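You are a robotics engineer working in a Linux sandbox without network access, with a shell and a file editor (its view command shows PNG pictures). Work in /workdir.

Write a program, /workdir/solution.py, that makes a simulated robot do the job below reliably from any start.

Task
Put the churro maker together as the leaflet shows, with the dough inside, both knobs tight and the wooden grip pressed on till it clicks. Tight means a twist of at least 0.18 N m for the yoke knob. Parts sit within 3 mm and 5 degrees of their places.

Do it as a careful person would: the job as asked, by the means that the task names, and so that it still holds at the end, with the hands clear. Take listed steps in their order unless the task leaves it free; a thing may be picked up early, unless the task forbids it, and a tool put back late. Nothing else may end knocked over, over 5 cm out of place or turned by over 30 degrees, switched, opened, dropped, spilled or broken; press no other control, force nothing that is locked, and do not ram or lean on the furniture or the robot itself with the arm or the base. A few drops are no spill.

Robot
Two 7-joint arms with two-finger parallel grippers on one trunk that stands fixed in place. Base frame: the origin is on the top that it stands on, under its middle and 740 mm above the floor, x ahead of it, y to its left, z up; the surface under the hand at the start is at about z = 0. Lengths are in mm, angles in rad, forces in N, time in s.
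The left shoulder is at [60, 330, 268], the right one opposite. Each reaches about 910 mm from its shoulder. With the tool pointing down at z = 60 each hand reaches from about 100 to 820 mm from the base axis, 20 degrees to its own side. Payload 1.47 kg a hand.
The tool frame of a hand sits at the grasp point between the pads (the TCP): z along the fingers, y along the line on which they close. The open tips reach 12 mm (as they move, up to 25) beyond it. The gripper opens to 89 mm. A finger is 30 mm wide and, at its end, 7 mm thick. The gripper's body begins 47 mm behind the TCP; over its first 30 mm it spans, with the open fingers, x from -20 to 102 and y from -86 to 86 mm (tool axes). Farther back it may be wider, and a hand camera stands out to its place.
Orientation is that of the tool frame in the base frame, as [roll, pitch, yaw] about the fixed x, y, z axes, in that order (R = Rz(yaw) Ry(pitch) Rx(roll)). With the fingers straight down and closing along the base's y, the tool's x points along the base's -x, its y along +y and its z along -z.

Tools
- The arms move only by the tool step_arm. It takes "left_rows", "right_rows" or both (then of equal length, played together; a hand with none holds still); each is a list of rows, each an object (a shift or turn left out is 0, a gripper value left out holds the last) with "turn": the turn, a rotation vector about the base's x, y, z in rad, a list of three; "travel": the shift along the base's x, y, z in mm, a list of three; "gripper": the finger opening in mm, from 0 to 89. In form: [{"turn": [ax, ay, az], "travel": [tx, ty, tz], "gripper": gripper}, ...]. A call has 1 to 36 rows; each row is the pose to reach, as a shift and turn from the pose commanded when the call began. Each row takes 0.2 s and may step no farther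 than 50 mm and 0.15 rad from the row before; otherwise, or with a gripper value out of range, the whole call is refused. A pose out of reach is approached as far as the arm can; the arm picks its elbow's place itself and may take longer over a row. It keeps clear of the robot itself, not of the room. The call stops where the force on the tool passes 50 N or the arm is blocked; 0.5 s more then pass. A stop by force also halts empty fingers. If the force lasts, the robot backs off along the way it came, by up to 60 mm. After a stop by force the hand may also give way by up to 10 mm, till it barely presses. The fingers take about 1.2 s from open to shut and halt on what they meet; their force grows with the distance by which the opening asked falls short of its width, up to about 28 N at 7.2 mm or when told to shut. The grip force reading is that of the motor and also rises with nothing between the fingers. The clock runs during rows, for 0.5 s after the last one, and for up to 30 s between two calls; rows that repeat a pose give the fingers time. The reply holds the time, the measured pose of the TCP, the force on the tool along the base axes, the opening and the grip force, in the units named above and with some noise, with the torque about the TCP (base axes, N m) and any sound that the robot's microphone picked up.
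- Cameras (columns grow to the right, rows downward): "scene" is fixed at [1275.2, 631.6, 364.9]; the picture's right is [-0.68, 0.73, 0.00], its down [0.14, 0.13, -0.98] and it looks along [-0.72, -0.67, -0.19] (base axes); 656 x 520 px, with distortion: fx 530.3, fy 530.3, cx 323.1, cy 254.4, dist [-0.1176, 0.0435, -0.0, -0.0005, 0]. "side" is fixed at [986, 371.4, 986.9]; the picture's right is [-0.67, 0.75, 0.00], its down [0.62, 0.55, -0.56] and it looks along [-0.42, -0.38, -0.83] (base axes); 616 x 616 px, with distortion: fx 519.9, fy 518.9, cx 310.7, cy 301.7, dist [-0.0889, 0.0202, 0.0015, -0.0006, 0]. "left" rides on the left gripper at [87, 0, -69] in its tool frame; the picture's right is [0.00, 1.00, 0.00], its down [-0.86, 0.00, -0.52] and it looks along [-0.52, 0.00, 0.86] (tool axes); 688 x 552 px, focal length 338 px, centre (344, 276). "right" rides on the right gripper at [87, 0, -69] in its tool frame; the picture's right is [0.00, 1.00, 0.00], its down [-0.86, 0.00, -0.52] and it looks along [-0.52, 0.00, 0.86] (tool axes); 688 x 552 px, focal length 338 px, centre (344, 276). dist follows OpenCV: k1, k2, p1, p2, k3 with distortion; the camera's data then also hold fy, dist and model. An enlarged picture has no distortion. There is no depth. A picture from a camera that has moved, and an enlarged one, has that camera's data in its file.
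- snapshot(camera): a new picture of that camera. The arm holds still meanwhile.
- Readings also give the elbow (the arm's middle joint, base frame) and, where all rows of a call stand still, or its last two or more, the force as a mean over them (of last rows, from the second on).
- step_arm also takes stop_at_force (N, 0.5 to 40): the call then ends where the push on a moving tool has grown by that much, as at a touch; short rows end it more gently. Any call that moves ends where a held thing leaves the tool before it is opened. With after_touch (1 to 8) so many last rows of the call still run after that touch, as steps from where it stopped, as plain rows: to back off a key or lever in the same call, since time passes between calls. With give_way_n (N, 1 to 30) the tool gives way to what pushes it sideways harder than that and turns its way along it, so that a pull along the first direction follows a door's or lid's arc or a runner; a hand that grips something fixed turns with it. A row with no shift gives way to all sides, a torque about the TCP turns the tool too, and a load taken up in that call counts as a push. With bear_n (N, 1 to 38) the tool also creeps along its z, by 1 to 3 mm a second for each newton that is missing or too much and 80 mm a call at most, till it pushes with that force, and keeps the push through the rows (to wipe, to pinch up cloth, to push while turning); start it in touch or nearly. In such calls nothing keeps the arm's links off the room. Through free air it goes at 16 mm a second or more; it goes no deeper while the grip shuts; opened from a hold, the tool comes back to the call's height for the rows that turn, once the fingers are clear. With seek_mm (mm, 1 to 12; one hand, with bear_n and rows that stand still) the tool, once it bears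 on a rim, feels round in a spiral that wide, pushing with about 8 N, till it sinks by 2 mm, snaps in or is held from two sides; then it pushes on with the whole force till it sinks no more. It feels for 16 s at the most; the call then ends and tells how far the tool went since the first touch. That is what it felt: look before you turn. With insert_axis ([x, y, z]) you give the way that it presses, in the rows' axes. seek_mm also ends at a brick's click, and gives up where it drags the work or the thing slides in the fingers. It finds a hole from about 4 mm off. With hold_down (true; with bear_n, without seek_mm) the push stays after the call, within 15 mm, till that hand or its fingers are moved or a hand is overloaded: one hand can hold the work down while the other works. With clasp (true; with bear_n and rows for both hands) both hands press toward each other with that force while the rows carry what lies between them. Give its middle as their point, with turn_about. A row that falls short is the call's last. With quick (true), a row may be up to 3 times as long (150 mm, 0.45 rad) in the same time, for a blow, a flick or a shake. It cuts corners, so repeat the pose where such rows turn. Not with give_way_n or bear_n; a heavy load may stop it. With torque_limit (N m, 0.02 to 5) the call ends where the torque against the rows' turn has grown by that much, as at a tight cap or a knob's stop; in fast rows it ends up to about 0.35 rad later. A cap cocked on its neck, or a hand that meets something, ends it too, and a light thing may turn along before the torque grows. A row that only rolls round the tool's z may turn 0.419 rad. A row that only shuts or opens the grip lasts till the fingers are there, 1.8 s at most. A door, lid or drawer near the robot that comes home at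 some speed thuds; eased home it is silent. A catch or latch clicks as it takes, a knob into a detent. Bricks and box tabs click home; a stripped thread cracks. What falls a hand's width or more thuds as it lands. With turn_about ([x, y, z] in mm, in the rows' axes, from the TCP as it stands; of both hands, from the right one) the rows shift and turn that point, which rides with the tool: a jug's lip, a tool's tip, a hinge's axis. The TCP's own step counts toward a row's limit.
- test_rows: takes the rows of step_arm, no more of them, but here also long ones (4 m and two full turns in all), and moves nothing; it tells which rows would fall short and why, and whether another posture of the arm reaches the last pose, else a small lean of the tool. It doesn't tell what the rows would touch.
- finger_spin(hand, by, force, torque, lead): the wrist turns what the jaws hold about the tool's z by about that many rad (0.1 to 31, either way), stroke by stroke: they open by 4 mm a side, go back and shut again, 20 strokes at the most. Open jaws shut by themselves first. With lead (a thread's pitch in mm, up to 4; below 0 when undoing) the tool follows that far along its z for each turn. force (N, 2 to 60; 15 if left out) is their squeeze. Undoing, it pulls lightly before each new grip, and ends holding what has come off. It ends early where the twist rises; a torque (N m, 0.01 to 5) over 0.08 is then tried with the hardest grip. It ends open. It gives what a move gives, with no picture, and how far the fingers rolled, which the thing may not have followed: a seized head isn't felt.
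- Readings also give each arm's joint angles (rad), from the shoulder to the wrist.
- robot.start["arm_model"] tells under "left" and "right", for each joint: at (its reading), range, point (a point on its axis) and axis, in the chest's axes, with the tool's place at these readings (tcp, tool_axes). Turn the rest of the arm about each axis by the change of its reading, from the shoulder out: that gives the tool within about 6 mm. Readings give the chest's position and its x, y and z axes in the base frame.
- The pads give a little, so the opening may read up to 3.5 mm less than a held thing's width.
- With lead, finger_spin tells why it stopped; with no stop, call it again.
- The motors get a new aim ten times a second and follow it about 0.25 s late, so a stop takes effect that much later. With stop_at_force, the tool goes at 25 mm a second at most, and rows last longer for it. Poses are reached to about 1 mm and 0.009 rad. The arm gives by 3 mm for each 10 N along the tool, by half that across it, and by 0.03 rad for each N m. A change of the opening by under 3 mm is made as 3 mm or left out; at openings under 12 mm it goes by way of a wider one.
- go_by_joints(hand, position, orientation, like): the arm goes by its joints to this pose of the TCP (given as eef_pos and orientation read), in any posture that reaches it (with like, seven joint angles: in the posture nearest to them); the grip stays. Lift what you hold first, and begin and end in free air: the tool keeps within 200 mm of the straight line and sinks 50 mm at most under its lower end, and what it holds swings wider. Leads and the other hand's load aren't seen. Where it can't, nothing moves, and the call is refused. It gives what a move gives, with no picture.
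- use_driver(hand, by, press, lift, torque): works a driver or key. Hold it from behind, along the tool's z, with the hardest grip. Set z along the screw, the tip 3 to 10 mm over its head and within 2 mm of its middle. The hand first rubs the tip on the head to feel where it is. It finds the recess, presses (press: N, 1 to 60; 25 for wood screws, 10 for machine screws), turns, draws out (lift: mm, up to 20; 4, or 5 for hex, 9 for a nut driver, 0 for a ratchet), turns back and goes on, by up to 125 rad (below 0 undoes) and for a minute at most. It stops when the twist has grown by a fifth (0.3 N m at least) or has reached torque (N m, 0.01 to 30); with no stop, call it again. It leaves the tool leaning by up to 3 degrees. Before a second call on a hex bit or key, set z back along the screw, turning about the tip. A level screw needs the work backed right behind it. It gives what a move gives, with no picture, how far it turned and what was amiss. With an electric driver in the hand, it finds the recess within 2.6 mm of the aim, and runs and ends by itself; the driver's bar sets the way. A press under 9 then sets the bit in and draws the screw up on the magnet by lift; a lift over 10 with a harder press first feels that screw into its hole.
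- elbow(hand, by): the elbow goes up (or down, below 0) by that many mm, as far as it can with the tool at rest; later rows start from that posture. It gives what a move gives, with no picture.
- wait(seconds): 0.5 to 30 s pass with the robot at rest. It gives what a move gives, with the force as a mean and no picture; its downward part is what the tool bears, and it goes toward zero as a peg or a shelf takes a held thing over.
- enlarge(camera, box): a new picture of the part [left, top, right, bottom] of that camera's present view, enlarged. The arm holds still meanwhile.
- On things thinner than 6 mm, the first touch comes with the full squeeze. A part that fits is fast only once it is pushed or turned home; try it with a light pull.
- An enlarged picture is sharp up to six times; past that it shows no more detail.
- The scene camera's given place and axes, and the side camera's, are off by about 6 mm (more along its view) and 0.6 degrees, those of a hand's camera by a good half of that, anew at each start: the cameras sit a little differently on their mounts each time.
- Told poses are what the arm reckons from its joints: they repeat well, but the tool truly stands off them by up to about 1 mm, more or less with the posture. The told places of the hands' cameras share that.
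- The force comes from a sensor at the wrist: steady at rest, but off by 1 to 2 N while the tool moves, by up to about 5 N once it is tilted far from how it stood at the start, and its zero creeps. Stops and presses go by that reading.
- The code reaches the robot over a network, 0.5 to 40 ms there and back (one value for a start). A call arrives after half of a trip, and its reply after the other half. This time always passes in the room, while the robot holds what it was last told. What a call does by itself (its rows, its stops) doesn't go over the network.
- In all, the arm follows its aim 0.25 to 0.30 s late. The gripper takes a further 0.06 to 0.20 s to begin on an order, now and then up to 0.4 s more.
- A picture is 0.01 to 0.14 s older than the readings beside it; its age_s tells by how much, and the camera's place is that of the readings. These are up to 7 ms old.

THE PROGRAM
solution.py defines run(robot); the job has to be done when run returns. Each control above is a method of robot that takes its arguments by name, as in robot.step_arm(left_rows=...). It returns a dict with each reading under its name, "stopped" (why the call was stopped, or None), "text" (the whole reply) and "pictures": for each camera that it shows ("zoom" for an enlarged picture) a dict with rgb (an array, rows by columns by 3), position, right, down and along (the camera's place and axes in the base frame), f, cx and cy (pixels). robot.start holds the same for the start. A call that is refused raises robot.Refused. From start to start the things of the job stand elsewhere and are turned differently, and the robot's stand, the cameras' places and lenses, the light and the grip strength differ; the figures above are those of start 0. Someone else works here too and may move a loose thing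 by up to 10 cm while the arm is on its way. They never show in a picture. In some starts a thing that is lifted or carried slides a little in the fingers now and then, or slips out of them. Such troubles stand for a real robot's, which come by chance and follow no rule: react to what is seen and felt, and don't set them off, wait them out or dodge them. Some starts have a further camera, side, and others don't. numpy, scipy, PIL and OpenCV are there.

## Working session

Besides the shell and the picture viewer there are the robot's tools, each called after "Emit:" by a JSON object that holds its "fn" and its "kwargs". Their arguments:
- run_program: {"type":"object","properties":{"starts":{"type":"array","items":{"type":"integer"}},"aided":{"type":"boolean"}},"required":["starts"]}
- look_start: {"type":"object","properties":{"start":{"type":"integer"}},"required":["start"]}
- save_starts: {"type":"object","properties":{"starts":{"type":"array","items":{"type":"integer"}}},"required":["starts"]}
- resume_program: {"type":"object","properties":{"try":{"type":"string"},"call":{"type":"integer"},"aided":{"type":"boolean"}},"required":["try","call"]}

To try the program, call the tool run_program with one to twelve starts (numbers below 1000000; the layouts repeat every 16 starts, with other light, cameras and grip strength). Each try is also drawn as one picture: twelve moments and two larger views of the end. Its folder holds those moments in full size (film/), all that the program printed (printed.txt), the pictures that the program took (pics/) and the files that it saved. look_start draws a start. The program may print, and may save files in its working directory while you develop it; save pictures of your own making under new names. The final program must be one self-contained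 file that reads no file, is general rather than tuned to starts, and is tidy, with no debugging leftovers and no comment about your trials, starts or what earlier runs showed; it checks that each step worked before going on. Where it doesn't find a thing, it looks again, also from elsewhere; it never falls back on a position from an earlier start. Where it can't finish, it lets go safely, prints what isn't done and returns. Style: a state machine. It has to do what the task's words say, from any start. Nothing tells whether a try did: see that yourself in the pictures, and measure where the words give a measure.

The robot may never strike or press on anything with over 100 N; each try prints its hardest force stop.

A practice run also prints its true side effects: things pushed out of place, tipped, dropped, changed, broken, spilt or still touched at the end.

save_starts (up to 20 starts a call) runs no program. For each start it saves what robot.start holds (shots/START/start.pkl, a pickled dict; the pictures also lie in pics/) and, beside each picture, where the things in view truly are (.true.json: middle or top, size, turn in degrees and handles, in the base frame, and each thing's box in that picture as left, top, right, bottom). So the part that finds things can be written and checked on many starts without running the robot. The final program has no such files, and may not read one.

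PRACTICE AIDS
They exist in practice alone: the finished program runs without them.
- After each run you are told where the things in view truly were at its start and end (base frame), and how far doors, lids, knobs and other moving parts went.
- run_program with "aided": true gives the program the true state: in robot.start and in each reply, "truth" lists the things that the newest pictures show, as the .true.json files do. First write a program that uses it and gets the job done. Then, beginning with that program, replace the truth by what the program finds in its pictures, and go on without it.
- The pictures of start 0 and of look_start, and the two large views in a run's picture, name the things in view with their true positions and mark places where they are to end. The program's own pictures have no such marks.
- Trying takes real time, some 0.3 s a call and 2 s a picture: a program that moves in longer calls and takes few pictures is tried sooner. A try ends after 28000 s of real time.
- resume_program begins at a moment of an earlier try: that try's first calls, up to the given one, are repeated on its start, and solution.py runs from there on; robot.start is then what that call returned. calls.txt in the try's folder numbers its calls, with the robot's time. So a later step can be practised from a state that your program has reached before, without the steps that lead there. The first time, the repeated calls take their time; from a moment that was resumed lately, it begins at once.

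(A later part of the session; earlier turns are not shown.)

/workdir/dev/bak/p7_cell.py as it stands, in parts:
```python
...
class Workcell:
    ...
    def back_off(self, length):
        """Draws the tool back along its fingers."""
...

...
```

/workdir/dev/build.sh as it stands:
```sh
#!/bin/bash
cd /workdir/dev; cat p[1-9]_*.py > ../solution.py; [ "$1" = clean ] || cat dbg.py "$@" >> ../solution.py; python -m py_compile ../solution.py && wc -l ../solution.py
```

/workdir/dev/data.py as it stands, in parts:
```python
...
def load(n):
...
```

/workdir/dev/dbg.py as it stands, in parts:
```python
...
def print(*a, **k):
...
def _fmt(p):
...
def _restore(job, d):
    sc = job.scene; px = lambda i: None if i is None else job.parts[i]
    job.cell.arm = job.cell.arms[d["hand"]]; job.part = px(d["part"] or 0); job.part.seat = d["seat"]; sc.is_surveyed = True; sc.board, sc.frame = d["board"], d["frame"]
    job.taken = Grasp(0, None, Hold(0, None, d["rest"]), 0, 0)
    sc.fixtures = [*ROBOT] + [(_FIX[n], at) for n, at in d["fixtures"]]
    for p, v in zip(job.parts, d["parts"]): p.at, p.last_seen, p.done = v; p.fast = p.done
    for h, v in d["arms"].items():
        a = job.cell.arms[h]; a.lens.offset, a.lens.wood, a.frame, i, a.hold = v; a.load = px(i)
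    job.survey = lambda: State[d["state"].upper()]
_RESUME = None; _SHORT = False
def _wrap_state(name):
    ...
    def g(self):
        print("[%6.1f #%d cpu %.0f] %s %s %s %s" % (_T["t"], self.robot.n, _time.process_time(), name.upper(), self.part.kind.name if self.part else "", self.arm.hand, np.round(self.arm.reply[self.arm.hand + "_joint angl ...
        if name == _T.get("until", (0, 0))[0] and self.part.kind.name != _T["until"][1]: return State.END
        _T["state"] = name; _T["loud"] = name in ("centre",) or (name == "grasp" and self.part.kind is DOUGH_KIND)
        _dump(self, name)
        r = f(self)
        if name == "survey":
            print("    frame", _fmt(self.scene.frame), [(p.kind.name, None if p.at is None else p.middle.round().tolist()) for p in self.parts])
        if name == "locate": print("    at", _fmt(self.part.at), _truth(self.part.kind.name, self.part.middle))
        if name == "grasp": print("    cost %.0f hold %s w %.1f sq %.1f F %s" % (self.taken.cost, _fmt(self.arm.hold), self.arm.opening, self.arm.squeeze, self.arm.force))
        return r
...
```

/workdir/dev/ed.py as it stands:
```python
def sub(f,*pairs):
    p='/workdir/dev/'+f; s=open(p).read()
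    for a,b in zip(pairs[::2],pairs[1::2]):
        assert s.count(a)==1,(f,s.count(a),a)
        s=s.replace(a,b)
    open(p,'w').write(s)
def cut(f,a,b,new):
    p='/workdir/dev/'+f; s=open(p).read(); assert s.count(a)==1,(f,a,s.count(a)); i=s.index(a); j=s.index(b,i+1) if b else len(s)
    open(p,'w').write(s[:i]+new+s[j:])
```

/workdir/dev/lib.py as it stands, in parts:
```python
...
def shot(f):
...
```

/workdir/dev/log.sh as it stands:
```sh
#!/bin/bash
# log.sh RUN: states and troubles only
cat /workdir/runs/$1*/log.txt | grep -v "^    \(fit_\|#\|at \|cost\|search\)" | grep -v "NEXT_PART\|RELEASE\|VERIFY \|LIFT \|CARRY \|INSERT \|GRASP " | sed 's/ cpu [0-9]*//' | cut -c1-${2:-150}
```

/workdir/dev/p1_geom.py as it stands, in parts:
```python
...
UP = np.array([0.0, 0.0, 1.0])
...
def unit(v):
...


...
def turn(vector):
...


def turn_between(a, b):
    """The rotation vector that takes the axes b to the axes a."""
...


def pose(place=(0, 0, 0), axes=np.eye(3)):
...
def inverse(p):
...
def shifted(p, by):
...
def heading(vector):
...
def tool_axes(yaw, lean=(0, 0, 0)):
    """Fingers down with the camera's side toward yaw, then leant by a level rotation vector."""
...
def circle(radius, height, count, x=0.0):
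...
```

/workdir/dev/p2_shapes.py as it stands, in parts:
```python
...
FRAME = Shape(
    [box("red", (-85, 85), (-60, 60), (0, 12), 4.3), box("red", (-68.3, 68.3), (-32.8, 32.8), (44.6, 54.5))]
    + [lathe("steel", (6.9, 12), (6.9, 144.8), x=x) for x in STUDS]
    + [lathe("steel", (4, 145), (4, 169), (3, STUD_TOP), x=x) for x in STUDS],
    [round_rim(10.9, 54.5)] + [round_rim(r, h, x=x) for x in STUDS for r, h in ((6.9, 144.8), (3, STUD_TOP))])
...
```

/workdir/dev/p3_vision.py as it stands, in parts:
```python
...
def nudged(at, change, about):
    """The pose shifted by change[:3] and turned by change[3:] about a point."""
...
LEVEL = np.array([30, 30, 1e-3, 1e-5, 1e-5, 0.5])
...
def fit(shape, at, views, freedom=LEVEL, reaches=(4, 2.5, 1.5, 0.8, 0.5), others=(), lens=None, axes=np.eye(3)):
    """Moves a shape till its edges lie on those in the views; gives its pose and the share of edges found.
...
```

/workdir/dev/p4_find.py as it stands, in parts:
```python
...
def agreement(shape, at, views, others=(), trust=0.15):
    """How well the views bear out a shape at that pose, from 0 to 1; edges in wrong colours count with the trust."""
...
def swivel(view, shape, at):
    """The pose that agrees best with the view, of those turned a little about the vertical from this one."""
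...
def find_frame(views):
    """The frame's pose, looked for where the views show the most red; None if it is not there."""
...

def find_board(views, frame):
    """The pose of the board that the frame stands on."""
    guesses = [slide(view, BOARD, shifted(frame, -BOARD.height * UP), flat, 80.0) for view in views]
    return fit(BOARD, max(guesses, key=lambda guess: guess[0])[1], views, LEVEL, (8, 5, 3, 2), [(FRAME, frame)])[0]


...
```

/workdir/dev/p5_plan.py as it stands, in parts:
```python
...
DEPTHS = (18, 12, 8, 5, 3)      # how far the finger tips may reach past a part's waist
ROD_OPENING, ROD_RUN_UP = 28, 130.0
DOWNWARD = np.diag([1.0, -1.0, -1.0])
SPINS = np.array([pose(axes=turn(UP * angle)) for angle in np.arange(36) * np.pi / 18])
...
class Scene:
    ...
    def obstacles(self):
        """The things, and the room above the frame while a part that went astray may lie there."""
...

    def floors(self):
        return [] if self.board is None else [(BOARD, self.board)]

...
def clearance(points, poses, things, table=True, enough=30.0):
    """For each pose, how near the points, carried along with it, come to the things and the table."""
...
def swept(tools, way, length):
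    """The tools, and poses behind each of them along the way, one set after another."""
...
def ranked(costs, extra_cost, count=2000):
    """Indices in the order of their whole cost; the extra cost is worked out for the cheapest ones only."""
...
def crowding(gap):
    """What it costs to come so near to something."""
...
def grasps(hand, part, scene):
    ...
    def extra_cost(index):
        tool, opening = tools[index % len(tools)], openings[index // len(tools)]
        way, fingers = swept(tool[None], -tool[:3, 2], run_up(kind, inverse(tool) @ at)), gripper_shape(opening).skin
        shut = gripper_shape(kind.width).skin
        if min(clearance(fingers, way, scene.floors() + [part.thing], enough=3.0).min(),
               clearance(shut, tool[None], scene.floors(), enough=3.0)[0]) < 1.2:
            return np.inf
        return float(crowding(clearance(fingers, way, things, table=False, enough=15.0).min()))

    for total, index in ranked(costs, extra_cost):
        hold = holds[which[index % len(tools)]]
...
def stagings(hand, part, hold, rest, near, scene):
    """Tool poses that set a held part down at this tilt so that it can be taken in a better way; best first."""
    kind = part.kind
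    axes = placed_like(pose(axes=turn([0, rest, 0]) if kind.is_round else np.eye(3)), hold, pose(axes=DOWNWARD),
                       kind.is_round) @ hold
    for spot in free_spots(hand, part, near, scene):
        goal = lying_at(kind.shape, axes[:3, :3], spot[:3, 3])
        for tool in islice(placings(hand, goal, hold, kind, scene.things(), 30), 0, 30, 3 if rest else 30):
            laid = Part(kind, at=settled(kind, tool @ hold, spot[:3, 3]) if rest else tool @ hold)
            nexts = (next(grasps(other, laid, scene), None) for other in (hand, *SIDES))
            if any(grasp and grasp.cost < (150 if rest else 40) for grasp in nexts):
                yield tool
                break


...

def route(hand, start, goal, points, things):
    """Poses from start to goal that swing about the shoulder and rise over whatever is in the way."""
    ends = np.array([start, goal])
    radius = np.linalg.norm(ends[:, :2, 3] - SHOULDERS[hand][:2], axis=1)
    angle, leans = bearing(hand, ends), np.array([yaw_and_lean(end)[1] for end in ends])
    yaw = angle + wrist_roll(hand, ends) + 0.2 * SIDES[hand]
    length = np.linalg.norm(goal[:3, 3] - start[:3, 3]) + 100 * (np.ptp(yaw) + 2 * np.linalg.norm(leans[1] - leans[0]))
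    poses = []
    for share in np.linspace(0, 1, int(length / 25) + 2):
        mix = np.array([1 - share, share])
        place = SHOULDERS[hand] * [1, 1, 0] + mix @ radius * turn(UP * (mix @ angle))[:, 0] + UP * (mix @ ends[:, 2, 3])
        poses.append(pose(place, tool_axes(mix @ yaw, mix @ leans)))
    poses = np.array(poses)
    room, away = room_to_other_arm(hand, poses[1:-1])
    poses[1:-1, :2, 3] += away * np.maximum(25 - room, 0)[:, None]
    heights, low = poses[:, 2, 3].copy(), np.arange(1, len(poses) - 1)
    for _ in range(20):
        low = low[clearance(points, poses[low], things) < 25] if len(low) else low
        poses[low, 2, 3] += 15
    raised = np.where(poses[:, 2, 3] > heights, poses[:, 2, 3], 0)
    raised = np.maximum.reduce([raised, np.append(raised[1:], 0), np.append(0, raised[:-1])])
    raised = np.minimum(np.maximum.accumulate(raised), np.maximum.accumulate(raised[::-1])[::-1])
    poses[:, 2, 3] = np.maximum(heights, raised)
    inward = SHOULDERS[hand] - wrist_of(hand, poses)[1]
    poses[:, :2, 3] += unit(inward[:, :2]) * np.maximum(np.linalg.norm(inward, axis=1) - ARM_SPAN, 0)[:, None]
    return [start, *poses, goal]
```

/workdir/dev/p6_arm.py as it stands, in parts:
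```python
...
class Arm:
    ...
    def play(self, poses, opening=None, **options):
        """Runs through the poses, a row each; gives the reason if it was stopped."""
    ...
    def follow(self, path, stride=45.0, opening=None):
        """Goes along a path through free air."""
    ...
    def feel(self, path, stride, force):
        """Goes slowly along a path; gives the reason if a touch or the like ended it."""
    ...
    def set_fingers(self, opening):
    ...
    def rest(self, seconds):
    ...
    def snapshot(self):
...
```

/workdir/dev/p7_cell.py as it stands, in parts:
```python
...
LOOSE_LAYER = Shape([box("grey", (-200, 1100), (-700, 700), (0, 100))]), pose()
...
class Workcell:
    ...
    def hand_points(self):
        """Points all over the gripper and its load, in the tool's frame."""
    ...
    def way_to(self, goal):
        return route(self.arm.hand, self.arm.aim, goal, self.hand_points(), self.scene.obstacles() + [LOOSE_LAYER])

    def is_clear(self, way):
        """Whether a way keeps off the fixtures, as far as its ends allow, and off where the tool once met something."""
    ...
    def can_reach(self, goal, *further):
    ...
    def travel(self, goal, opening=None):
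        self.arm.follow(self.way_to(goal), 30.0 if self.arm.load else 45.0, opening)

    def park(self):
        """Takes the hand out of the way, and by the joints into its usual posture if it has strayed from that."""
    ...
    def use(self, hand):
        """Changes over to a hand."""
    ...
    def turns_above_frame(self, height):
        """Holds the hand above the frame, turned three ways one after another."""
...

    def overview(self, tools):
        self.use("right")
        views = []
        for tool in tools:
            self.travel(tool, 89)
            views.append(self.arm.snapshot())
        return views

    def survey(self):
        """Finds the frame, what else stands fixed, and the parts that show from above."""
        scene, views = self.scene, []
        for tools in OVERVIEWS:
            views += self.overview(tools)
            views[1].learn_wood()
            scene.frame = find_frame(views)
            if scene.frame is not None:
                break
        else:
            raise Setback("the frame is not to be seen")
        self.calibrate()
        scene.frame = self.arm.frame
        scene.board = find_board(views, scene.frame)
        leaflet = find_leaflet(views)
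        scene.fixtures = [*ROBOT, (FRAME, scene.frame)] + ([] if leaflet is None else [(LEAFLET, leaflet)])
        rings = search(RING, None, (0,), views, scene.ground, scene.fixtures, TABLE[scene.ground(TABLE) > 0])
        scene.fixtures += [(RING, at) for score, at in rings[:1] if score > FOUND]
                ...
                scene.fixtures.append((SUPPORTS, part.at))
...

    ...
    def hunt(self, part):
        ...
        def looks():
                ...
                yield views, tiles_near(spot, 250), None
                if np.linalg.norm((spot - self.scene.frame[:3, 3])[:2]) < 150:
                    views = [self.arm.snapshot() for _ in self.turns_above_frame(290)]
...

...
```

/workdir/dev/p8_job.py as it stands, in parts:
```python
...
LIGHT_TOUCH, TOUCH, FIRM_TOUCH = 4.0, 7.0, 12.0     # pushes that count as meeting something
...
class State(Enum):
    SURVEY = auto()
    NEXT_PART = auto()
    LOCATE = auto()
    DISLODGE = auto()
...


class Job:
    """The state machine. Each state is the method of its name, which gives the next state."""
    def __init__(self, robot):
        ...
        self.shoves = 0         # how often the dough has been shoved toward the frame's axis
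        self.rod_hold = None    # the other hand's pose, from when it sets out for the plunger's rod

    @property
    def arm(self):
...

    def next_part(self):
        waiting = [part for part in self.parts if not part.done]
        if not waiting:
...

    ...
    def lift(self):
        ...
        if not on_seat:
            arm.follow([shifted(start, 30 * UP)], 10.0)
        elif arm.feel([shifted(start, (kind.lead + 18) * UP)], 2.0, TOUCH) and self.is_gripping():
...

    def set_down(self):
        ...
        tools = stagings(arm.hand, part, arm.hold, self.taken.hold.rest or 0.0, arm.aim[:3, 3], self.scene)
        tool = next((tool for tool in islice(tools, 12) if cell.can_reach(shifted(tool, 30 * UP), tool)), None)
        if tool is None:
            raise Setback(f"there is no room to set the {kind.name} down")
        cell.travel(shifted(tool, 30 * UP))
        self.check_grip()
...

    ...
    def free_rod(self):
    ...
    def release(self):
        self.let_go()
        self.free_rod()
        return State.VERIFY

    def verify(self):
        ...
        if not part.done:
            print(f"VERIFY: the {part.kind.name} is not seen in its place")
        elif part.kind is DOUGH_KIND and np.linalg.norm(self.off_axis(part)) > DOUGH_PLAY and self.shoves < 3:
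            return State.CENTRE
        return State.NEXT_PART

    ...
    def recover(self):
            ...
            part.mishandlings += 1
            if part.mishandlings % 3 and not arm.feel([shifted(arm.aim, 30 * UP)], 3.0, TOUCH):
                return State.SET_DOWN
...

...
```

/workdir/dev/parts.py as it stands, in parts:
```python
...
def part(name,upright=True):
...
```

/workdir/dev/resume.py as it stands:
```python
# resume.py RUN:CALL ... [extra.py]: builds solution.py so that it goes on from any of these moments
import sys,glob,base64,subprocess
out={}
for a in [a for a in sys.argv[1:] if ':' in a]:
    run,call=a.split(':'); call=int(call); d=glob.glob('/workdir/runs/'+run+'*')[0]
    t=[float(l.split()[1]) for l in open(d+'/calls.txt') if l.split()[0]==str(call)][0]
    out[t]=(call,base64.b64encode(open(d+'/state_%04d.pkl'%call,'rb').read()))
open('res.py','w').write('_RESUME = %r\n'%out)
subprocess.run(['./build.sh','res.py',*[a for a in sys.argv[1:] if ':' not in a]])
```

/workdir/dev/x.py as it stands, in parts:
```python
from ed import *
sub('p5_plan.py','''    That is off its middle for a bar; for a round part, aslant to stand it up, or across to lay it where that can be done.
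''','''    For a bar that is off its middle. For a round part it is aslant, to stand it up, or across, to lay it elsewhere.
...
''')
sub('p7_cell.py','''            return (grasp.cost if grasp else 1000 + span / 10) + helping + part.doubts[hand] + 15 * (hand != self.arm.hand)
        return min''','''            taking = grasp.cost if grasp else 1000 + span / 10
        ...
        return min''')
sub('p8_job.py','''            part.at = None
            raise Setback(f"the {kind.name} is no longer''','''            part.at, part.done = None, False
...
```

```bash
cd /workdir/dev; mkdir -p bak/c8 && cp p[1-9]_*.py bak/c8/; python - <<'EOF'
from ed import *
sub('p5_plan.py',
'''        return float(crowding(clearance(fingers, way, things, table=False, enough=15.0).min()))

    for total, index in ranked(costs, extra_cost):''',
'''        way = np.vstack([way, swept(tool[None], UP, LIFT)[1:]])
        return float(crowding(clearance(fingers, way, things, table=False, enough=15.0).min()))

    for total, index in ranked(costs, extra_cost):''',
'''ROD_OPENING, ROD_RUN_UP = 28, 130.0
''','''LIFT = 30.0     # how far straight up a part is taken from where it lies
ROD_OPENING, ROD_RUN_UP = 28, 130.0
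''',
'scene.things(), 30), 0, 30, 3 if rest else 30)','scene.things(), LIFT), 0, 30, 3 if rest else 30)',
'''def route(hand, start, goal, points, things):''',
'''def step_aside(start, points, things):
    """The pose a short level step from the start with the most room to rise from; the start if none has more."""
    def room(step):
        poses = [swept(start[None], unit(step), np.linalg.norm(step))[1:], swept(shifted(start, step)[None], UP, 150)]
        return clearance(points, np.vstack(poses), things).min()

    best = max([np.zeros(3), *circle(30, 0, 8), *circle(60, 0, 8)], key=room)
    return shifted(start, best) if room(best) > 3 else start


def route(hand, start, goal, points, things):''')
sub('p7_cell.py',
'''        return route(self.arm.hand, self.arm.aim, goal, self.hand_points(), self.scene.obstacles() + [LOOSE_LAYER])
''',
'''        """The route to the goal; if that is not clear, it begins with a step out from under what is above."""
        hand, start, points, things = self.arm.hand, self.arm.aim, self.hand_points(), self.scene.obstacles()
        way = route(hand, start, goal, points, things + [LOOSE_LAYER])
        if self.is_clear(way):
            return way
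        return [start, *route(hand, step_aside(start, points, things), goal, points, things + [LOOSE_LAYER])]
''',
'''        self.arm.follow(self.way_to(goal), 30.0 if self.arm.load else 45.0, opening)
''',
'''        """Goes to the goal. Fingers that are to open wider do so only there, as the way has no room for that."""
        arm = self.arm
        widens = opening is not None and opening > arm.opening + 3
        arm.follow(self.way_to(goal), 30.0 if arm.load else 45.0, None if widens else opening)
        if widens:
            arm.set_fingers(opening)
''',
'''    def overview(self, tools):''',
'''    def follow_frame(self):
        """Looks whether the frame has been moved; if so, what is known of it and the parts in it moves along."""
        scene, views = self.scene, [self.arm.snapshot() for _ in self.turns_above_frame(290)]
        move = frame_move(views, self.arm.frame)
        seated = [part.at for part in scene.parts if part.done]
        for at in (scene.frame, *(arm.frame for arm in self.arms.values()), *seated):
            at[:] = move @ at

    def overview(self, tools):''',
'''        scene.frame = self.arm.frame
''','''        scene.frame = self.arm.frame.copy()
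''',
'''                if np.linalg.norm((spot - self.scene.frame[:3, 3])[:2]) < 150:''',
'''                if self.scene.is_near_frame(spot, 150):''')
sub('p5_plan.py',
'''    def floors(self):''',
'''    def is_near_frame(self, point, distance):
        return self.is_surveyed and np.linalg.norm((point - self.frame[:3, 3])[:2]) < distance

    def floors(self):''')
sub('p4_find.py',
'''def find_board(views, frame):''',
'''def frame_move(views, frame):
    """The move that takes the frame's pose to where the views show it; none unless they clearly show one."""
    guesses = [at for at in (frame, swivel(views[1], FRAME, frame), find_frame(views)) if at is not None]
    found = max((fit(FRAME, at, views, LEVEL, (5, 4, 3, 2, 1.5, 1, 1))[0] for at in guesses),
                key=lambda at: agreement(FRAME, at, views))
    if agreement(FRAME, found, views) < agreement(FRAME, frame, views) + 0.1:
        return np.eye(4)
    return found @ pose(axes=turn(UP * np.pi * (found[:3, 0] @ frame[:3, 0] < 0))) @ inverse(frame)


def find_board(views, frame):''')
sub('p8_job.py',
'''    NEXT_PART = auto()
''','''    CHECK_FRAME = auto()
    NEXT_PART = auto()
''',
'''        self.rod_hold = None    # the other hand's pose, from when it sets out for the plunger's rod
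''','''        self.rod_hold = None    # the other hand's pose, from when it sets out for the plunger's rod
        self.is_frame_in_doubt = False      # something has gone wrong close to it
''',
'''    def next_part(self):
''','''    def check_frame(self):
        self.is_frame_in_doubt = False
        self.cell.follow_frame()
        return State.NEXT_PART

    def next_part(self):
        if self.is_frame_in_doubt:
            return State.CHECK_FRAME
''',
'''is not seen in its place")
        elif''','''is not seen in its place")
            self.is_frame_in_doubt = True
        elif''',
'''        self.free_rod()
        arm.rest(0.5)
''','''        self.is_frame_in_doubt |= self.scene.is_near_frame(arm.tool[:3, 3], 200)
        self.free_rod()
        arm.rest(0.5)
''',
'arm.follow([shifted(start, 30 * UP)], 10.0)','arm.follow([shifted(start, LIFT * UP)], 10.0)',
'cell.can_reach(shifted(tool, 30 * UP), tool)','cell.can_reach(shifted(tool, LIFT * UP), tool)',
'cell.travel(shifted(tool, 30 * UP))','cell.travel(shifted(tool, LIFT * UP))',
'arm.feel([shifted(arm.aim, 30 * UP)], 3.0, TOUCH)','arm.feel([shifted(arm.aim, LIFT * UP)], 3.0, TOUCH)')
EOF
./build.sh
cat > t_fmove.py <<'EOF'
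from lib import *
import sys,time,collections
np.set_printoptions(precision=2,suppress=True,linewidth=200)
rnd=np.random.default_rng(0)
for d in sorted(glob.glob('/workdir/runs/0[345]*')):
    S=[]
    for f in sorted(glob.glob(d+'/shot_*.pkl')):
        s=pickle.load(open(f,'rb'))
        if s['frame'] is not None and s['f']<380 and abs(s['tool'][2,3]-302)<3 and np.linalg.norm((s['tool']-s['frame'])[:2,3])<5: S.append(f)
    for i in range(0,len(S)-2,3):
        T=[shot(f) for f in S[i:i+3]]; V=[t['view'] for t in T]; F=T[0]['frame']
        if len({t['hand'] for t in T})>1: continue
        line='%s %d %s done %d a0 %.2f'%(d[-12:],T[0]['call'],T[0]['hand'][0],sum(p[2] for p in T[0]['parts']),agreement(FRAME,F,V))
        t0=time.time()
        for dist,yaw in ((0,0),(1.5,0.01),(3,0.035),(12,0.15),(70,0.4)):
            G=nudged(F,np.array([*(dist*unit(rnd.normal(size=2))),0,0,0,yaw*rnd.choice([-1,1])]),F[:3,3])
            M=frame_move(V,G); R=M@G
            line+=' | %s %.1f %.1f'%('-' if np.allclose(M,np.eye(4)) else '+',np.linalg.norm((R-F)[:3,3]),np.degrees(np.linalg.norm(turn_between(R,F))))
        print(line,'%.1fs'%((time.time()-t0)/5),flush=True)
EOF
timeout 560 python t_fmove.py
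```

```text
2236 ../solution.py
033_start111 215 l done 3 a0 0.43 | - 0.0 0.0 | + 0.2 0.0 | + 0.2 0.0 | + 0.2 0.0 | + 0.2 0.0 13.8s
034_start111 215 l done 3 a0 0.42 | - 0.0 0.0 | + 0.1 0.1 | + 0.1 0.1 | + 0.1 0.1 | + 0.1 0.1 14.1s
039_start112 58 r done 0 a0 0.61 | - 0.0 0.0 | + 0.4 0.1 | + 0.4 0.1 | + 0.4 0.1 | + 0.4 0.1 13.9s
039_start113 184 r done 2 a0 0.62 | - 0.0 0.0 | + 0.1 0.0 | + 0.1 0.0 | + 0.1 0.0 | + 0.1 0.0 14.8s
039_start113 298 l done 3 a0 0.53 | - 0.0 0.0 | + 0.0 0.1 | + 0.0 0.1 | + 0.0 0.1 | + 0.0 0.1 13.6s
039_start113 342 r done 3 a0 0.62 | - 0.0 0.0 | + 0.2 0.0 | + 0.2 0.0 | + 0.2 0.0 | + 0.2 0.0 14.1s
039_start113 410 r done 3 a0 0.61 | - 0.0 0.0 | + 0.3 0.0 | + 0.3 0.0 | + 0.3 0.0 | + 0.3 0.0 13.6s
039_start117 239 r done 1 a0 0.53 | - 0.0 0.0 | + 0.2 0.1 | + 0.2 0.1 | + 0.2 0.1 | + 0.2 0.1 12.5s
```

```bash
cd /workdir/dev; python - <<'EOF'
from ed import *
sub('p7_cell.py','do so only there, as the way has no room for that.','do so only there: the way is planned for them as they are.')
sub('dbg.py','a.load = px(i)\n','a.load = px(i); a.frame = a.frame.copy()\n',
'''        if name == "locate": print''','''        if name == "check_frame": print("    frame now", _fmt(self.scene.frame), "%.1f" % np.degrees(heading(self.scene.frame[:, 0])))
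        if name == "locate": print''')
EOF
awk 'length>120' p[1-9]_*.py; python resume.py 050_start216:343 050_start216:374
```

```text
        """Goes to the goal. Fingers that are to open wider do so only there: the way is planned for them as they are."""
2238 ../solution.py
```

Emit:
{"fn": "resume_program", "kwargs": {"try": "050_start216", "call": 374}}

```text
start 216: the program ran to its end; ended at 1179 s after 82 calls; force stops 0; side effects: none; picture: runs/051_start216/film.png
truly, at the start (base frame, mm): star nozzle middle [685.0, -107.0, 32.0], turned 46.0 degrees; dough barrel middle [762.0, -17.0, 55.0], turned -44.0 degrees; roll of dough middle [293.0, 107.0, 41.0], turned 178.0 degrees; plunger middle [447.0, -213.0, 45.0], turned 124.0 degrees; yoke bar middle [260.0, 50.0, 30.0], turned -180.0 degrees; yoke knob middle [137.0, -87.0, 23.0], turned 93.0 degrees; yoke knob middle [255.0, -35.0, 23.0], turned 161.0 degrees; plunger grip middle [102.0, -12.0, 29.0], turned -13.0 degrees; churro maker frame middle [460.0, -55.0, 98.0], turned -180.0 degrees; leaflet middle [716.0, -319.0, 133.0], turned -180.0 degrees; churro work board middle [460.0, -25.0, 19.0], turned -180.0 degrees
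truly, at the end (base frame, mm): star nozzle middle [460.0, -55.0, 68.0], turned 75.0 degrees; dough barrel middle [460.0, -55.0, 115.0], turned -29.0 degrees; roll of dough middle [461.0, -54.0, 101.0], turned 150.0 degrees; plunger middle [460.0, -54.0, 175.0], turned 151.0 degrees; yoke bar middle [460.0, -55.0, 163.0], turned -180.0 degrees; yoke knob middle [404.0, -55.0, 180.0], turned 77.0 degrees; yoke knob middle [516.0, -55.0, 180.0], turned 121.0 degrees; plunger grip middle [460.0, -54.0, 223.0], turned -33.0 degrees
done: ['nozzle', 'barrel', 'dough', 'plunger', 'yoke', 'knob', 'knob', 'grip']
```

```bash
cd /workdir/dev; ./log.sh 051 170; python - <<'EOF'
from ed import *
sub('p7_cell.py','Goes to the goal. Fingers that are to open wider do so only there: the way is planned for them as they are.','Goes to the goal. Fingers that are to open wider do so only there, as the way may be too narrow.')
EOF
cat > shove.py <<'EOF'
_run = Job.run
def _shoved(self):
    cell = self.cell; cell.park(); cell.use("right"); arm = self.arm; F = self.scene.frame[:3, 3]
    arm.set_fingers(0)
    A = tool_axes(-np.pi / 2, [0.45, 0, 0]); start = pose(F + [62, -80, 6] - 25 * A[:, 2], A)
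    cell.travel(start @ pose(-70 * UP)); print("SHOVE", arm.feel([start], 4.0, 7.0), arm.feel([shifted(start, [0, _SHOVE, 0])], 2.0, 35.0), arm.force)
    arm.play([shifted(arm.aim, [0, -5, 0])]); arm.back_off(70); cell.park()
    _run(self)
Job.run = _shoved; _SHOVE = 26
EOF
python resume.py 050_start216:196 shove.py
```

```text
[   0.0 #374] SET_DOWN grip right 
    test: right hand would fall short: row 14, 15, 16, 17, 18, 19, 20 (row 14: joint 2, 7 at its end (1 is at the shoulder); short by 3.0 mm and 1.239 rad; another postur
    test: right hand would fall short: row 13, 14, 15, 16, 17, 18 (row 13: joint 2, 7 at its end (1 is at the shoulder); short by 3.0 mm and 1.292 rad; another posture of
[1056.7 #384] LOCATE grip right [ 0.7  0.3  0.3  2.3 -0.4  1.3 -0.2]
[1083.0 #400] SET_DOWN grip right 
[1096.2 #408] LOCATE grip right [ 0.8  0.1  0.5  2.5 -0.9  1.  -0.7]
[1134.0 #430] HOLD_ROD grip right 
[1148.4 #437] PRESS grip right 
[1174.0 #455] FINISH grip right 
The churro maker is put together.
2247 ../solution.py
```

Emit:
{"fn": "resume_program", "kwargs": {"try": "050_start216", "call": 196}}

```text
start 216: the program ran to its end; ended at 1355 s after 296 calls; force stops 0; side effects: none; picture: runs/052_start216/film.png
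truly, at the start (base frame, mm): star nozzle middle [685.0, -107.0, 32.0], turned 46.0 degrees; dough barrel middle [762.0, -17.0, 55.0], turned -44.0 degrees; roll of dough middle [293.0, 107.0, 41.0], turned 178.0 degrees; plunger middle [447.0, -213.0, 45.0], turned 124.0 degrees; yoke bar middle [260.0, 50.0, 30.0], turned -180.0 degrees; yoke knob middle [137.0, -87.0, 23.0], turned 93.0 degrees; yoke knob middle [255.0, -35.0, 23.0], turned 161.0 degrees; plunger grip middle [102.0, -12.0, 29.0], turned -13.0 degrees; churro maker frame middle [460.0, -55.0, 98.0], turned -180.0 degrees; leaflet middle [716.0, -319.0, 133.0], turned -180.0 degrees; churro work board middle [460.0, -25.0, 19.0], turned -180.0 degrees
truly, at the end (base frame, mm): star nozzle middle [461.0, -55.0, 68.0], turned 75.0 degrees; dough barrel middle [461.0, -55.0, 115.0], turned -28.0 degrees; roll of dough middle [461.0, -55.0, 101.0], turned 150.0 degrees; plunger middle [460.0, -55.0, 175.0], turned 152.0 degrees; yoke bar middle [460.0, -55.0, 163.0], turned 180.0 degrees; yoke knob middle [404.0, -55.0, 180.0], turned 88.0 degrees; yoke knob middle [516.0, -55.0, 180.0], turned 111.0 degrees; plunger grip middle [460.0, -55.0, 223.0], turned 37.0 degrees
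done: ['nozzle', 'barrel', 'dough', 'plunger', 'yoke', 'knob', 'knob', 'grip']
```

```bash
cd /workdir/dev; ls ../runs | tail -4; head -8 ../runs/052_start216/log.txt | cut -c1-220; ./log.sh 052 170
```

```text
050_start213
050_start216
051_start216
052_start216
    #200 step_arm p [521.9, -156.3, 59.8] F [0.6, -0.7, 0.2] T [0.05, 0.07, 0.02] w 0.0 sq 22.7 ['stopped in row 14 (right hand): the force on the tool changed by as much as was asked; the commanded pose now ']
    #201 step_arm p [522.7, -127.0, 45.3] F [-7.6, -12.5, 11.8] T [-0.09, 0.26, 0.07] w 0.0 sq 22.2 []
SHOVE stopped in row 14 (right hand): the force on the tool changed by as much as was asked; the commanded pose now lies on the row's line, as far along as the tool got None [ -7.6 -12.5  11.8]
[ 446.8 #204 cpu 1] LOCATE yoke right [ 0.  -0.9 -0.5  2.3 -0.4  1.6  0.5]
    search yoke [(0.85, [260.0, 50.0, 30.0], 0), (0.85, [260.0, 50.0, 30.0], 0), (0.85, [260.0, 50.0, 30.0], 0)]
    at [260.4  49.8  24. ] tilt 0.0 yaw 0 
[ 457.8 #213 cpu 5] GRASP yoke right 
    fit_001 yoke 0.92 [260.7  49.9  24. ] tilt 0.0 yaw 0 | in tool [ 0.7  0.1 51.6] tilt 0.2 yaw 0
SHOVE stopped in row 14 (right hand): the force on the tool changed by as much as was asked; the commanded pose now lies on the row's line, as far along as the tool got N
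[ 446.8 #204] LOCATE yoke right [ 0.  -0.9 -0.5  2.3 -0.4  1.6  0.5]
CARRY: stopped in row 12 (right hand): the held thing left the tool; the commanded pose is now the measured one
[ 475.6 #222] RECOVER yoke right [ 0.9 -0.  -0.1  1.9 -0.   1.2  0.8]
[ 484.5 #226] CHECK_FRAME yoke right 
    frame now [460.3 -55.1  12. ] tilt 0.0 yaw 0 0.2
[ 499.1 #233] LOCATE yoke right [ 0.5  0.   0.1  1.8  0.   1.3 -2. ]
[ 625.6 #271] DISLODGE yoke right 
[ 657.2 #280] LOCATE yoke right [-0.2 -0.8 -0.4  2.3 -0.3  1.6  0.4]
[ 667.6 #289] DISLODGE yoke right 
[ 694.1 #297] LOCATE yoke right [-0.4 -0.8 -0.3  2.4 -0.2  1.5  0.3]
LIFT: stopped in row 4 (right hand): the held thing left the tool; the commanded pose is now the measured one
[ 736.1 #321] RECOVER yoke right [ 0.6  0.3  0.2  2.1 -0.1  0.7  0.9]
[ 746.5 #325] CHECK_FRAME yoke right 
    frame now [460.3 -55.2  12. ] tilt 0.0 yaw 0 0.2
[ 761.3 #332] LOCATE yoke right [ 0.2  0.   0.4  1.8 -0.   1.3 -2. ]
[ 829.0 #362] LOCATE knob right [ 0.3  0.1  0.3  2.  -0.   1.1  0.6]
[ 862.7 #384] TIGHTEN knob right 
[1028.4 #390] LOCATE knob right [ 0.3  0.2  0.3  1.8 -0.1  1.2 -0.1]
[1067.1 #413] TIGHTEN knob left 
[1233.3 #419] LOCATE grip left [ 0.5  0.2  0.4  1.9 -0.1  1.1  0.5]
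[1264.9 #437] SET_DOWN grip right 
[1277.7 #445] LOCATE grip right [ 0.3 -0.1  0.7  2.6  0.1  0.9 -0.2]
[1310.9 #467] HOLD_ROD grip right 
[1325.8 #474] PRESS grip right 
[1350.2 #491] FINISH grip right 
The churro maker is put together.
```

```bash
cd /workdir/dev; cat > shove.py <<'EOF'
_run = Job.run
def _shoved(self):
    cell = self.cell; cell.park(); cell.use("right"); arm = self.arm; F = self.scene.frame[:3, 3]
    arm.set_fingers(0)
    A = tool_axes(-np.pi / 2); start = pose(F + [72, -82, 28], A)
    cell.travel(start @ pose(-70 * UP)); arm.follow([start], 8.0)
    print("SHOVE", arm.feel([shifted(start, [0, _SHOVE, 0])], 2.0, 38.0), arm.force)
    arm.play([shifted(arm.aim, [0, -10, 0])]); arm.back_off(70); cell.park()
    _run(self)
Job.run = _shoved; _SHOVE = 20
EOF
python resume.py 050_start216:196 shove.py
```

```text
2248 ../solution.py
```

Emit:
{"fn": "resume_program", "kwargs": {"try": "050_start216", "call": 196}}

```text
start 216: the program ran to its end; ended at 1087 s after 212 calls; force stops 0; side effects: none; picture: runs/053_start216/film.png
truly, at the start (base frame, mm): star nozzle middle [685.0, -107.0, 32.0], turned 46.0 degrees; dough barrel middle [762.0, -17.0, 55.0], turned -44.0 degrees; roll of dough middle [293.0, 107.0, 41.0], turned 178.0 degrees; plunger middle [447.0, -213.0, 45.0], turned 124.0 degrees; yoke bar middle [260.0, 50.0, 30.0], turned -180.0 degrees; yoke knob middle [137.0, -87.0, 23.0], turned 93.0 degrees; yoke knob middle [255.0, -35.0, 23.0], turned 161.0 degrees; plunger grip middle [102.0, -12.0, 29.0], turned -13.0 degrees; churro maker frame middle [460.0, -55.0, 98.0], turned -180.0 degrees; leaflet middle [716.0, -319.0, 133.0], turned -180.0 degrees; churro work board middle [460.0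, -25.0, 19.0], turned -180.0 degrees
truly, at the end (base frame, mm): star nozzle middle [460.0, -51.0, 68.0], turned 78.0 degrees; dough barrel middle [460.0, -51.0, 115.0], turned -25.0 degrees; plunger middle [460.0, -50.0, 175.0], turned 154.0 degrees; yoke bar middle [459.0, -51.0, 163.0], turned -177.0 degrees; yoke knob middle [403.0, -53.0, 180.0], turned 93.0 degrees; yoke knob middle [515.0, -48.0, 180.0], turned 121.0 degrees; plunger grip middle [460.0, -50.0, 223.0], turned 36.0 degrees
done: ['nozzle', 'barrel', 'dough', 'plunger', 'yoke', 'knob', 'knob', 'grip']
```

```bash
cd /workdir/dev; ls ../runs | tail -3; ./log.sh 053 170; grep -n "INSERT\|fit_.*frame\|step_arm" ../runs/053_start216/log.txt | cut -c1-200 | head -40
```

```text
051_start216
052_start216
053_start216
SHOVE None [ 0.7 -6.8  1.7]
[ 443.7 #204] LOCATE yoke right [-0.  -0.9 -0.5  2.3 -0.4  1.6  0.5]
INSERT: the yoke does not go in
[ 490.9 #237] RECOVER yoke right [ 0.8  0.  -0.2  1.9  0.   1.2  0.6]
[ 494.4 #239] SET_DOWN yoke right 
[ 504.8 #247] CHECK_FRAME yoke right 
    frame now [459.3 -50.3  12. ] tilt 0.0 yaw 3 2.8
[ 519.4 #254] LOCATE yoke right [ 0.8  0.  -0.2  1.8  0.   1.3 -2. ]
[ 567.1 #278] LOCATE knob right [ 0.7  0.1 -0.1  2.   0.   1.1  0.6]
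[ 599.3 #300] TIGHTEN knob right 
[ 765.8 #306] LOCATE knob right [ 0.3  0.2  0.3  1.8 -0.1  1.2 -0.3]
[ 803.3 #329] TIGHTEN knob left 
[ 969.2 #335] LOCATE grip left [ 0.5  0.2  0.4  1.9 -0.1  1.1  0.6]
[1000.1 #353] SET_DOWN grip right 
[1012.2 #361] LOCATE grip right [ 0.2 -0.1  0.7  2.6  0.   0.9 -0.2]
[1043.9 #383] HOLD_ROD grip right 
[1058.5 #390] PRESS grip right 
[1082.3 #407] FINISH grip right 
The churro maker is put together.
1:    #201 step_arm p [534.2, -122.2, 40.7] F [0.7, -6.8, 1.7] T [-0.1, 0.09, 0.03] w 0.0 sq 23.4 []
8:    #218 step_arm p [260.7, 50.0, 51.3] F [0.1, -0.5, 0.3] T [0.07, 0.02, 0.0] w 46.4 sq 0.0 []
12:[ 473.9 #222 cpu 4] INSERT yoke right 
15:    fit_004 frame 0.26 [460.2 -55.2  12. ] tilt 0.0 yaw 0 | in tool [ -0.6  -0.5 254.1] tilt 0.2 yaw 0
16:    #226 step_arm p [460.3, -55.3, 245.7] F [0.4, -0.3, 0.7] T [0.02, 0.09, 0.0] w 30.0 sq 27.9 ['stopped in row 7 (right hand): the force on the tool changed by as much as was asked; the commanded
19:    fit_007 frame 0.27 [460.1 -55.7  12. ] tilt 0.0 yaw 0 | in tool [  0.6  -1.6 253. ] tilt 0.3 yaw 0
20:    #231 step_arm p [460.7, -54.0, 245.9] F [0.0, -0.1, 0.6] T [-0.01, 0.03, 0.0] w 30.0 sq 28.2 ['stopped in row 7 (right hand): the force on the tool changed by as much as was asked; the commande
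23:    fit_010 frame 0.23 [460.4 -55.4  12. ] tilt 0.0 yaw 0 | in tool [  0.4  -2.  253.9] tilt 0.3 yaw -0
24:    #236 step_arm p [460.5, -55.1, 245.8] F [0.4, 0.2, 0.5] T [-0.02, 0.03, 0.0] w 30.0 sq 27.6 ['stopped in row 6 (right hand): the force on the tool changed by as much as was asked; the commanded
25:INSERT: the yoke does not go in
27:    #239 step_arm p [460.1, -55.6, 295.3] F [0.4, 0.0, -1.3] T [-0.01, 0.06, -0.01] w 30.0 sq 27.3 []
33:    #245 step_arm p [450.5, 89.0, 39.2] F [0.8, -0.1, 0.1] T [0.03, 0.01, 0.0] w 30.0 sq 28.1 []
44:    #267 step_arm p [450.3, 89.4, 40.1] F [0.2, 0.0, 0.5] T [-0.01, 0.02, 0.0] w 46.0 sq 0.1 []
48:[ 553.5 #271 cpu 20] INSERT yoke right 
51:    fit_018 frame 0.87 [459.4 -50.5  12. ] tilt 0.0 yaw 3 | in tool [ -0.2  -1.6 254.8] tilt 0.4 yaw 0
52:    #275 step_arm p [459.7, -50.4, 185.4] F [0.1, -0.1, 0.6] T [-0.03, 0.07, 0.02] w 30.0 sq 27.8 ['stopped in row 36 (right hand): the force on the tool changed by as much as was asked; the comman
62:    #292 step_arm p [255.3, -35.3, 44.4] F [0.4, -0.1, 0.1] T [0.0, 0.05, 0.0] w 45.2 sq 0.0 []
66:[ 594.9 #296 cpu 25] INSERT knob right 
69:    fit_023 frame 0.90 [458.8 -50.7  12. ] tilt 0.0 yaw 3 | in tool [-43.2 -36.6 222.1] tilt 0.1 yaw 40
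70:    #300 step_arm p [514.8, -48.4, 209.6] F [0.5, 0.3, 0.7] T [-0.01, 0.01, 0.01] w 28.8 sq 27.6 ['stopped in row 7 (right hand): the force on the tool changed by as much as was asked; the commande
84:    #321 step_arm p [138.2, -87.5, 45.2] F [0.6, -1.2, 0.8] T [0.19, 0.09, 0.0] w 45.2 sq 0.1 []
88:[ 798.8 #325 cpu 30] INSERT knob left 
91:    fit_028 frame 0.83 [459.6 -50.7  12. ] tilt 0.0 yaw 2 | in tool [ 30.3 -49.1 222.4] tilt 0.2 yaw -59
92:    #329 step_arm p [403.5, -52.7, 210.2] F [0.9, -1.4, 1.0] T [0.15, 0.1, 0.02] w 28.0 sq 28.1 ['stopped in row 7 (left hand): the force on the tool changed by as much as was asked; the commanded 
106:    #351 step_arm p [103.6, -12.1, 40.2] F [0.3, 0.1, 0.0] T [-0.02, 0.04, 0.01] w 62.0 sq 0.1 []
114:    #359 step_arm p [252.2, -92.5, 43.6] F [0.4, -0.1, -0.1] T [0.01, 0.06, -0.01] w 45.2 sq 27.7 []
121:    #375 step_arm p [250.8, -93.8, 46.4] F [0.5, 0.2, 0.2] T [-0.04, 0.08, 0.01] w 61.6 sq 0.2 []
125:[1038.9 #379 cpu 42] INSERT grip right 
129:    #383 step_arm p [460.9, -49.4, 241.2] F [0.3, 0.2, 1.3] T [0.01, 0.0, 0.01] w 45.6 sq 26.5 []
131:    #389 step_arm p [458.6, -40.4, 187.0] F [1.1, -0.7, 0.2] T [-0.07, 0.12, -0.31] w 28.0 sq 0.0 []
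133:    #398 step_arm p [461.4, -48.9, 240.6] F [-4.6, -2.1, 17.1] T [-0.06, 0.12, -0.02] w 45.6 sq 27.4 ['heard: snap']
```

```bash
cd /workdir/dev; ./build.sh clean; mkdir -p bak/c9 && cp p[1-9]_*.py bak/c9/; cp ../solution.py ../final_v2.py; awk 'length>120' ../solution.py; python -m pyflakes ../solution.py 2>&1 | head; grep -n "open(\|pickle\|truth\|import " ../solution.py; diff ../final_v1.py ../solution.py
```

```text
2118 ../solution.py
python3.13: No module named pyflakes
9:import heapq
10:from contextlib import contextmanager
11:from dataclasses import dataclass, field, replace
12:from enum import Enum, auto
13:from functools import cached_property, lru_cache
14:from itertools import islice, product
16:import cv2
17:import numpy as np
18:from scipy.spatial.transform import Rotation
761a762,771
> def frame_move(views, frame):
>     """The move that takes the frame's pose to where the views show it; none unless they clearly show one."""
>     guesses = [at for at in (frame, swivel(views[1], FRAME, frame), find_frame(views)) if at is not None]
>     found = max((fit(FRAME, at, views, LEVEL, (5, 4, 3, 2, 1.5, 1, 1))[0] for at in guesses),
>                 key=lambda at: agreement(FRAME, at, views))
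>     if agreement(FRAME, found, views) < agreement(FRAME, frame, views) + 0.1:
>         return np.eye(4)
>     return found @ pose(axes=turn(UP * np.pi * (found[:3, 0] @ frame[:3, 0] < 0))) @ inverse(frame)
> 
> 
821a832
> LIFT = 30.0     # how far straight up a part is taken from where it lies
895a907,909
>     def is_near_frame(self, point, distance):
>         return self.is_surveyed and np.linalg.norm((point - self.frame[:3, 3])[:2]) < distance
> 
1069a1084
>         way = np.vstack([way, swept(tool[None], UP, LIFT)[1:]])
1155c1170
<         for tool in islice(placings(hand, goal, hold, kind, scene.things(), 30), 0, 30, 3 if rest else 30):
---
>         for tool in islice(placings(hand, goal, hold, kind, scene.things(), LIFT), 0, 30, 3 if rest else 30):
1228a1244,1253
> def step_aside(start, points, things):
>     """The pose a short level step from the start with the most room to rise from; the start if none has more."""
>     def room(step):
>         poses = [swept(start[None], unit(step), np.linalg.norm(step))[1:], swept(shifted(start, step)[None], UP, 150)]
>         return clearance(points, np.vstack(poses), things).min()
> 
>     best = max([np.zeros(3), *circle(30, 0, 8), *circle(60, 0, 8)], key=room)
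>     return shifted(start, best) if room(best) > 3 else start
> 
> 
1439c1464,1469
<         return route(self.arm.hand, self.arm.aim, goal, self.hand_points(), self.scene.obstacles() + [LOOSE_LAYER])
---
>         """The route to the goal; if that is not clear, it begins with a step out from under what is above."""
>         hand, start, points, things = self.arm.hand, self.arm.aim, self.hand_points(), self.scene.obstacles()
>         way = route(hand, start, goal, points, things + [LOOSE_LAYER])
>         if self.is_clear(way):
>             return way
>         return [start, *route(hand, step_aside(start, points, things), goal, points, things + [LOOSE_LAYER])]
1453c1483,1488
<         self.arm.follow(self.way_to(goal), 30.0 if self.arm.load else 45.0, opening)
---
>         """Goes to the goal. Fingers that are to open wider do so only there, as the way may be too narrow."""
>         arm = self.arm
>         widens = opening is not None and opening > arm.opening + 3
>         arm.follow(self.way_to(goal), 30.0 if arm.load else 45.0, None if widens else opening)
>         if widens:
>             arm.set_fingers(opening)
1503a1539,1546
>     def follow_frame(self):
>         """Looks whether the frame has been moved; if so, what is known of it and the parts in it moves along."""
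>         scene, views = self.scene, [self.arm.snapshot() for _ in self.turns_above_frame(290)]
>         move = frame_move(views, self.arm.frame)
>         seated = [part.at for part in scene.parts if part.done]
>         for at in (scene.frame, *(arm.frame for arm in self.arms.values()), *seated):
>             at[:] = move @ at
> 
1524c1567
<         scene.frame = self.arm.frame
---
>         scene.frame = self.arm.frame.copy()
1576c1619
<                 if np.linalg.norm((spot - self.scene.frame[:3, 3])[:2]) < 150:
---
>                 if self.scene.is_near_frame(spot, 150):
1673a1717
>     CHECK_FRAME = auto()
1706a1751
>         self.is_frame_in_doubt = False      # something has gone wrong close to it
1735a1781,1785
>     def check_frame(self):
>         self.is_frame_in_doubt = False
>         self.cell.follow_frame()
>         return State.NEXT_PART
> 
1736a1787,1788
>         if self.is_frame_in_doubt:
>             return State.CHECK_FRAME
1843c1895
<             arm.follow([shifted(start, 30 * UP)], 10.0)
---
>             arm.follow([shifted(start, LIFT * UP)], 10.0)
1857c1909
<         tool = next((tool for tool in islice(tools, 12) if cell.can_reach(shifted(tool, 30 * UP), tool)), None)
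---
>         tool = next((tool for tool in islice(tools, 12) if cell.can_reach(shifted(tool, LIFT * UP), tool)), None)
1860c1912
<         cell.travel(shifted(tool, 30 * UP))
---
>         cell.travel(shifted(tool, LIFT * UP))
2005a2058
>             self.is_frame_in_doubt = True
2026a2080
>         self.is_frame_in_doubt |= self.scene.is_near_frame(arm.tool[:3, 3], 200)
2031c2085
<             if part.mishandlings % 3 and not arm.feel([shifted(arm.aim, 30 * UP)], 3.0, TOUCH):
---
>             if part.mishandlings % 3 and not arm.feel([shifted(arm.aim, LIFT * UP)], 3.0, TOUCH):
```

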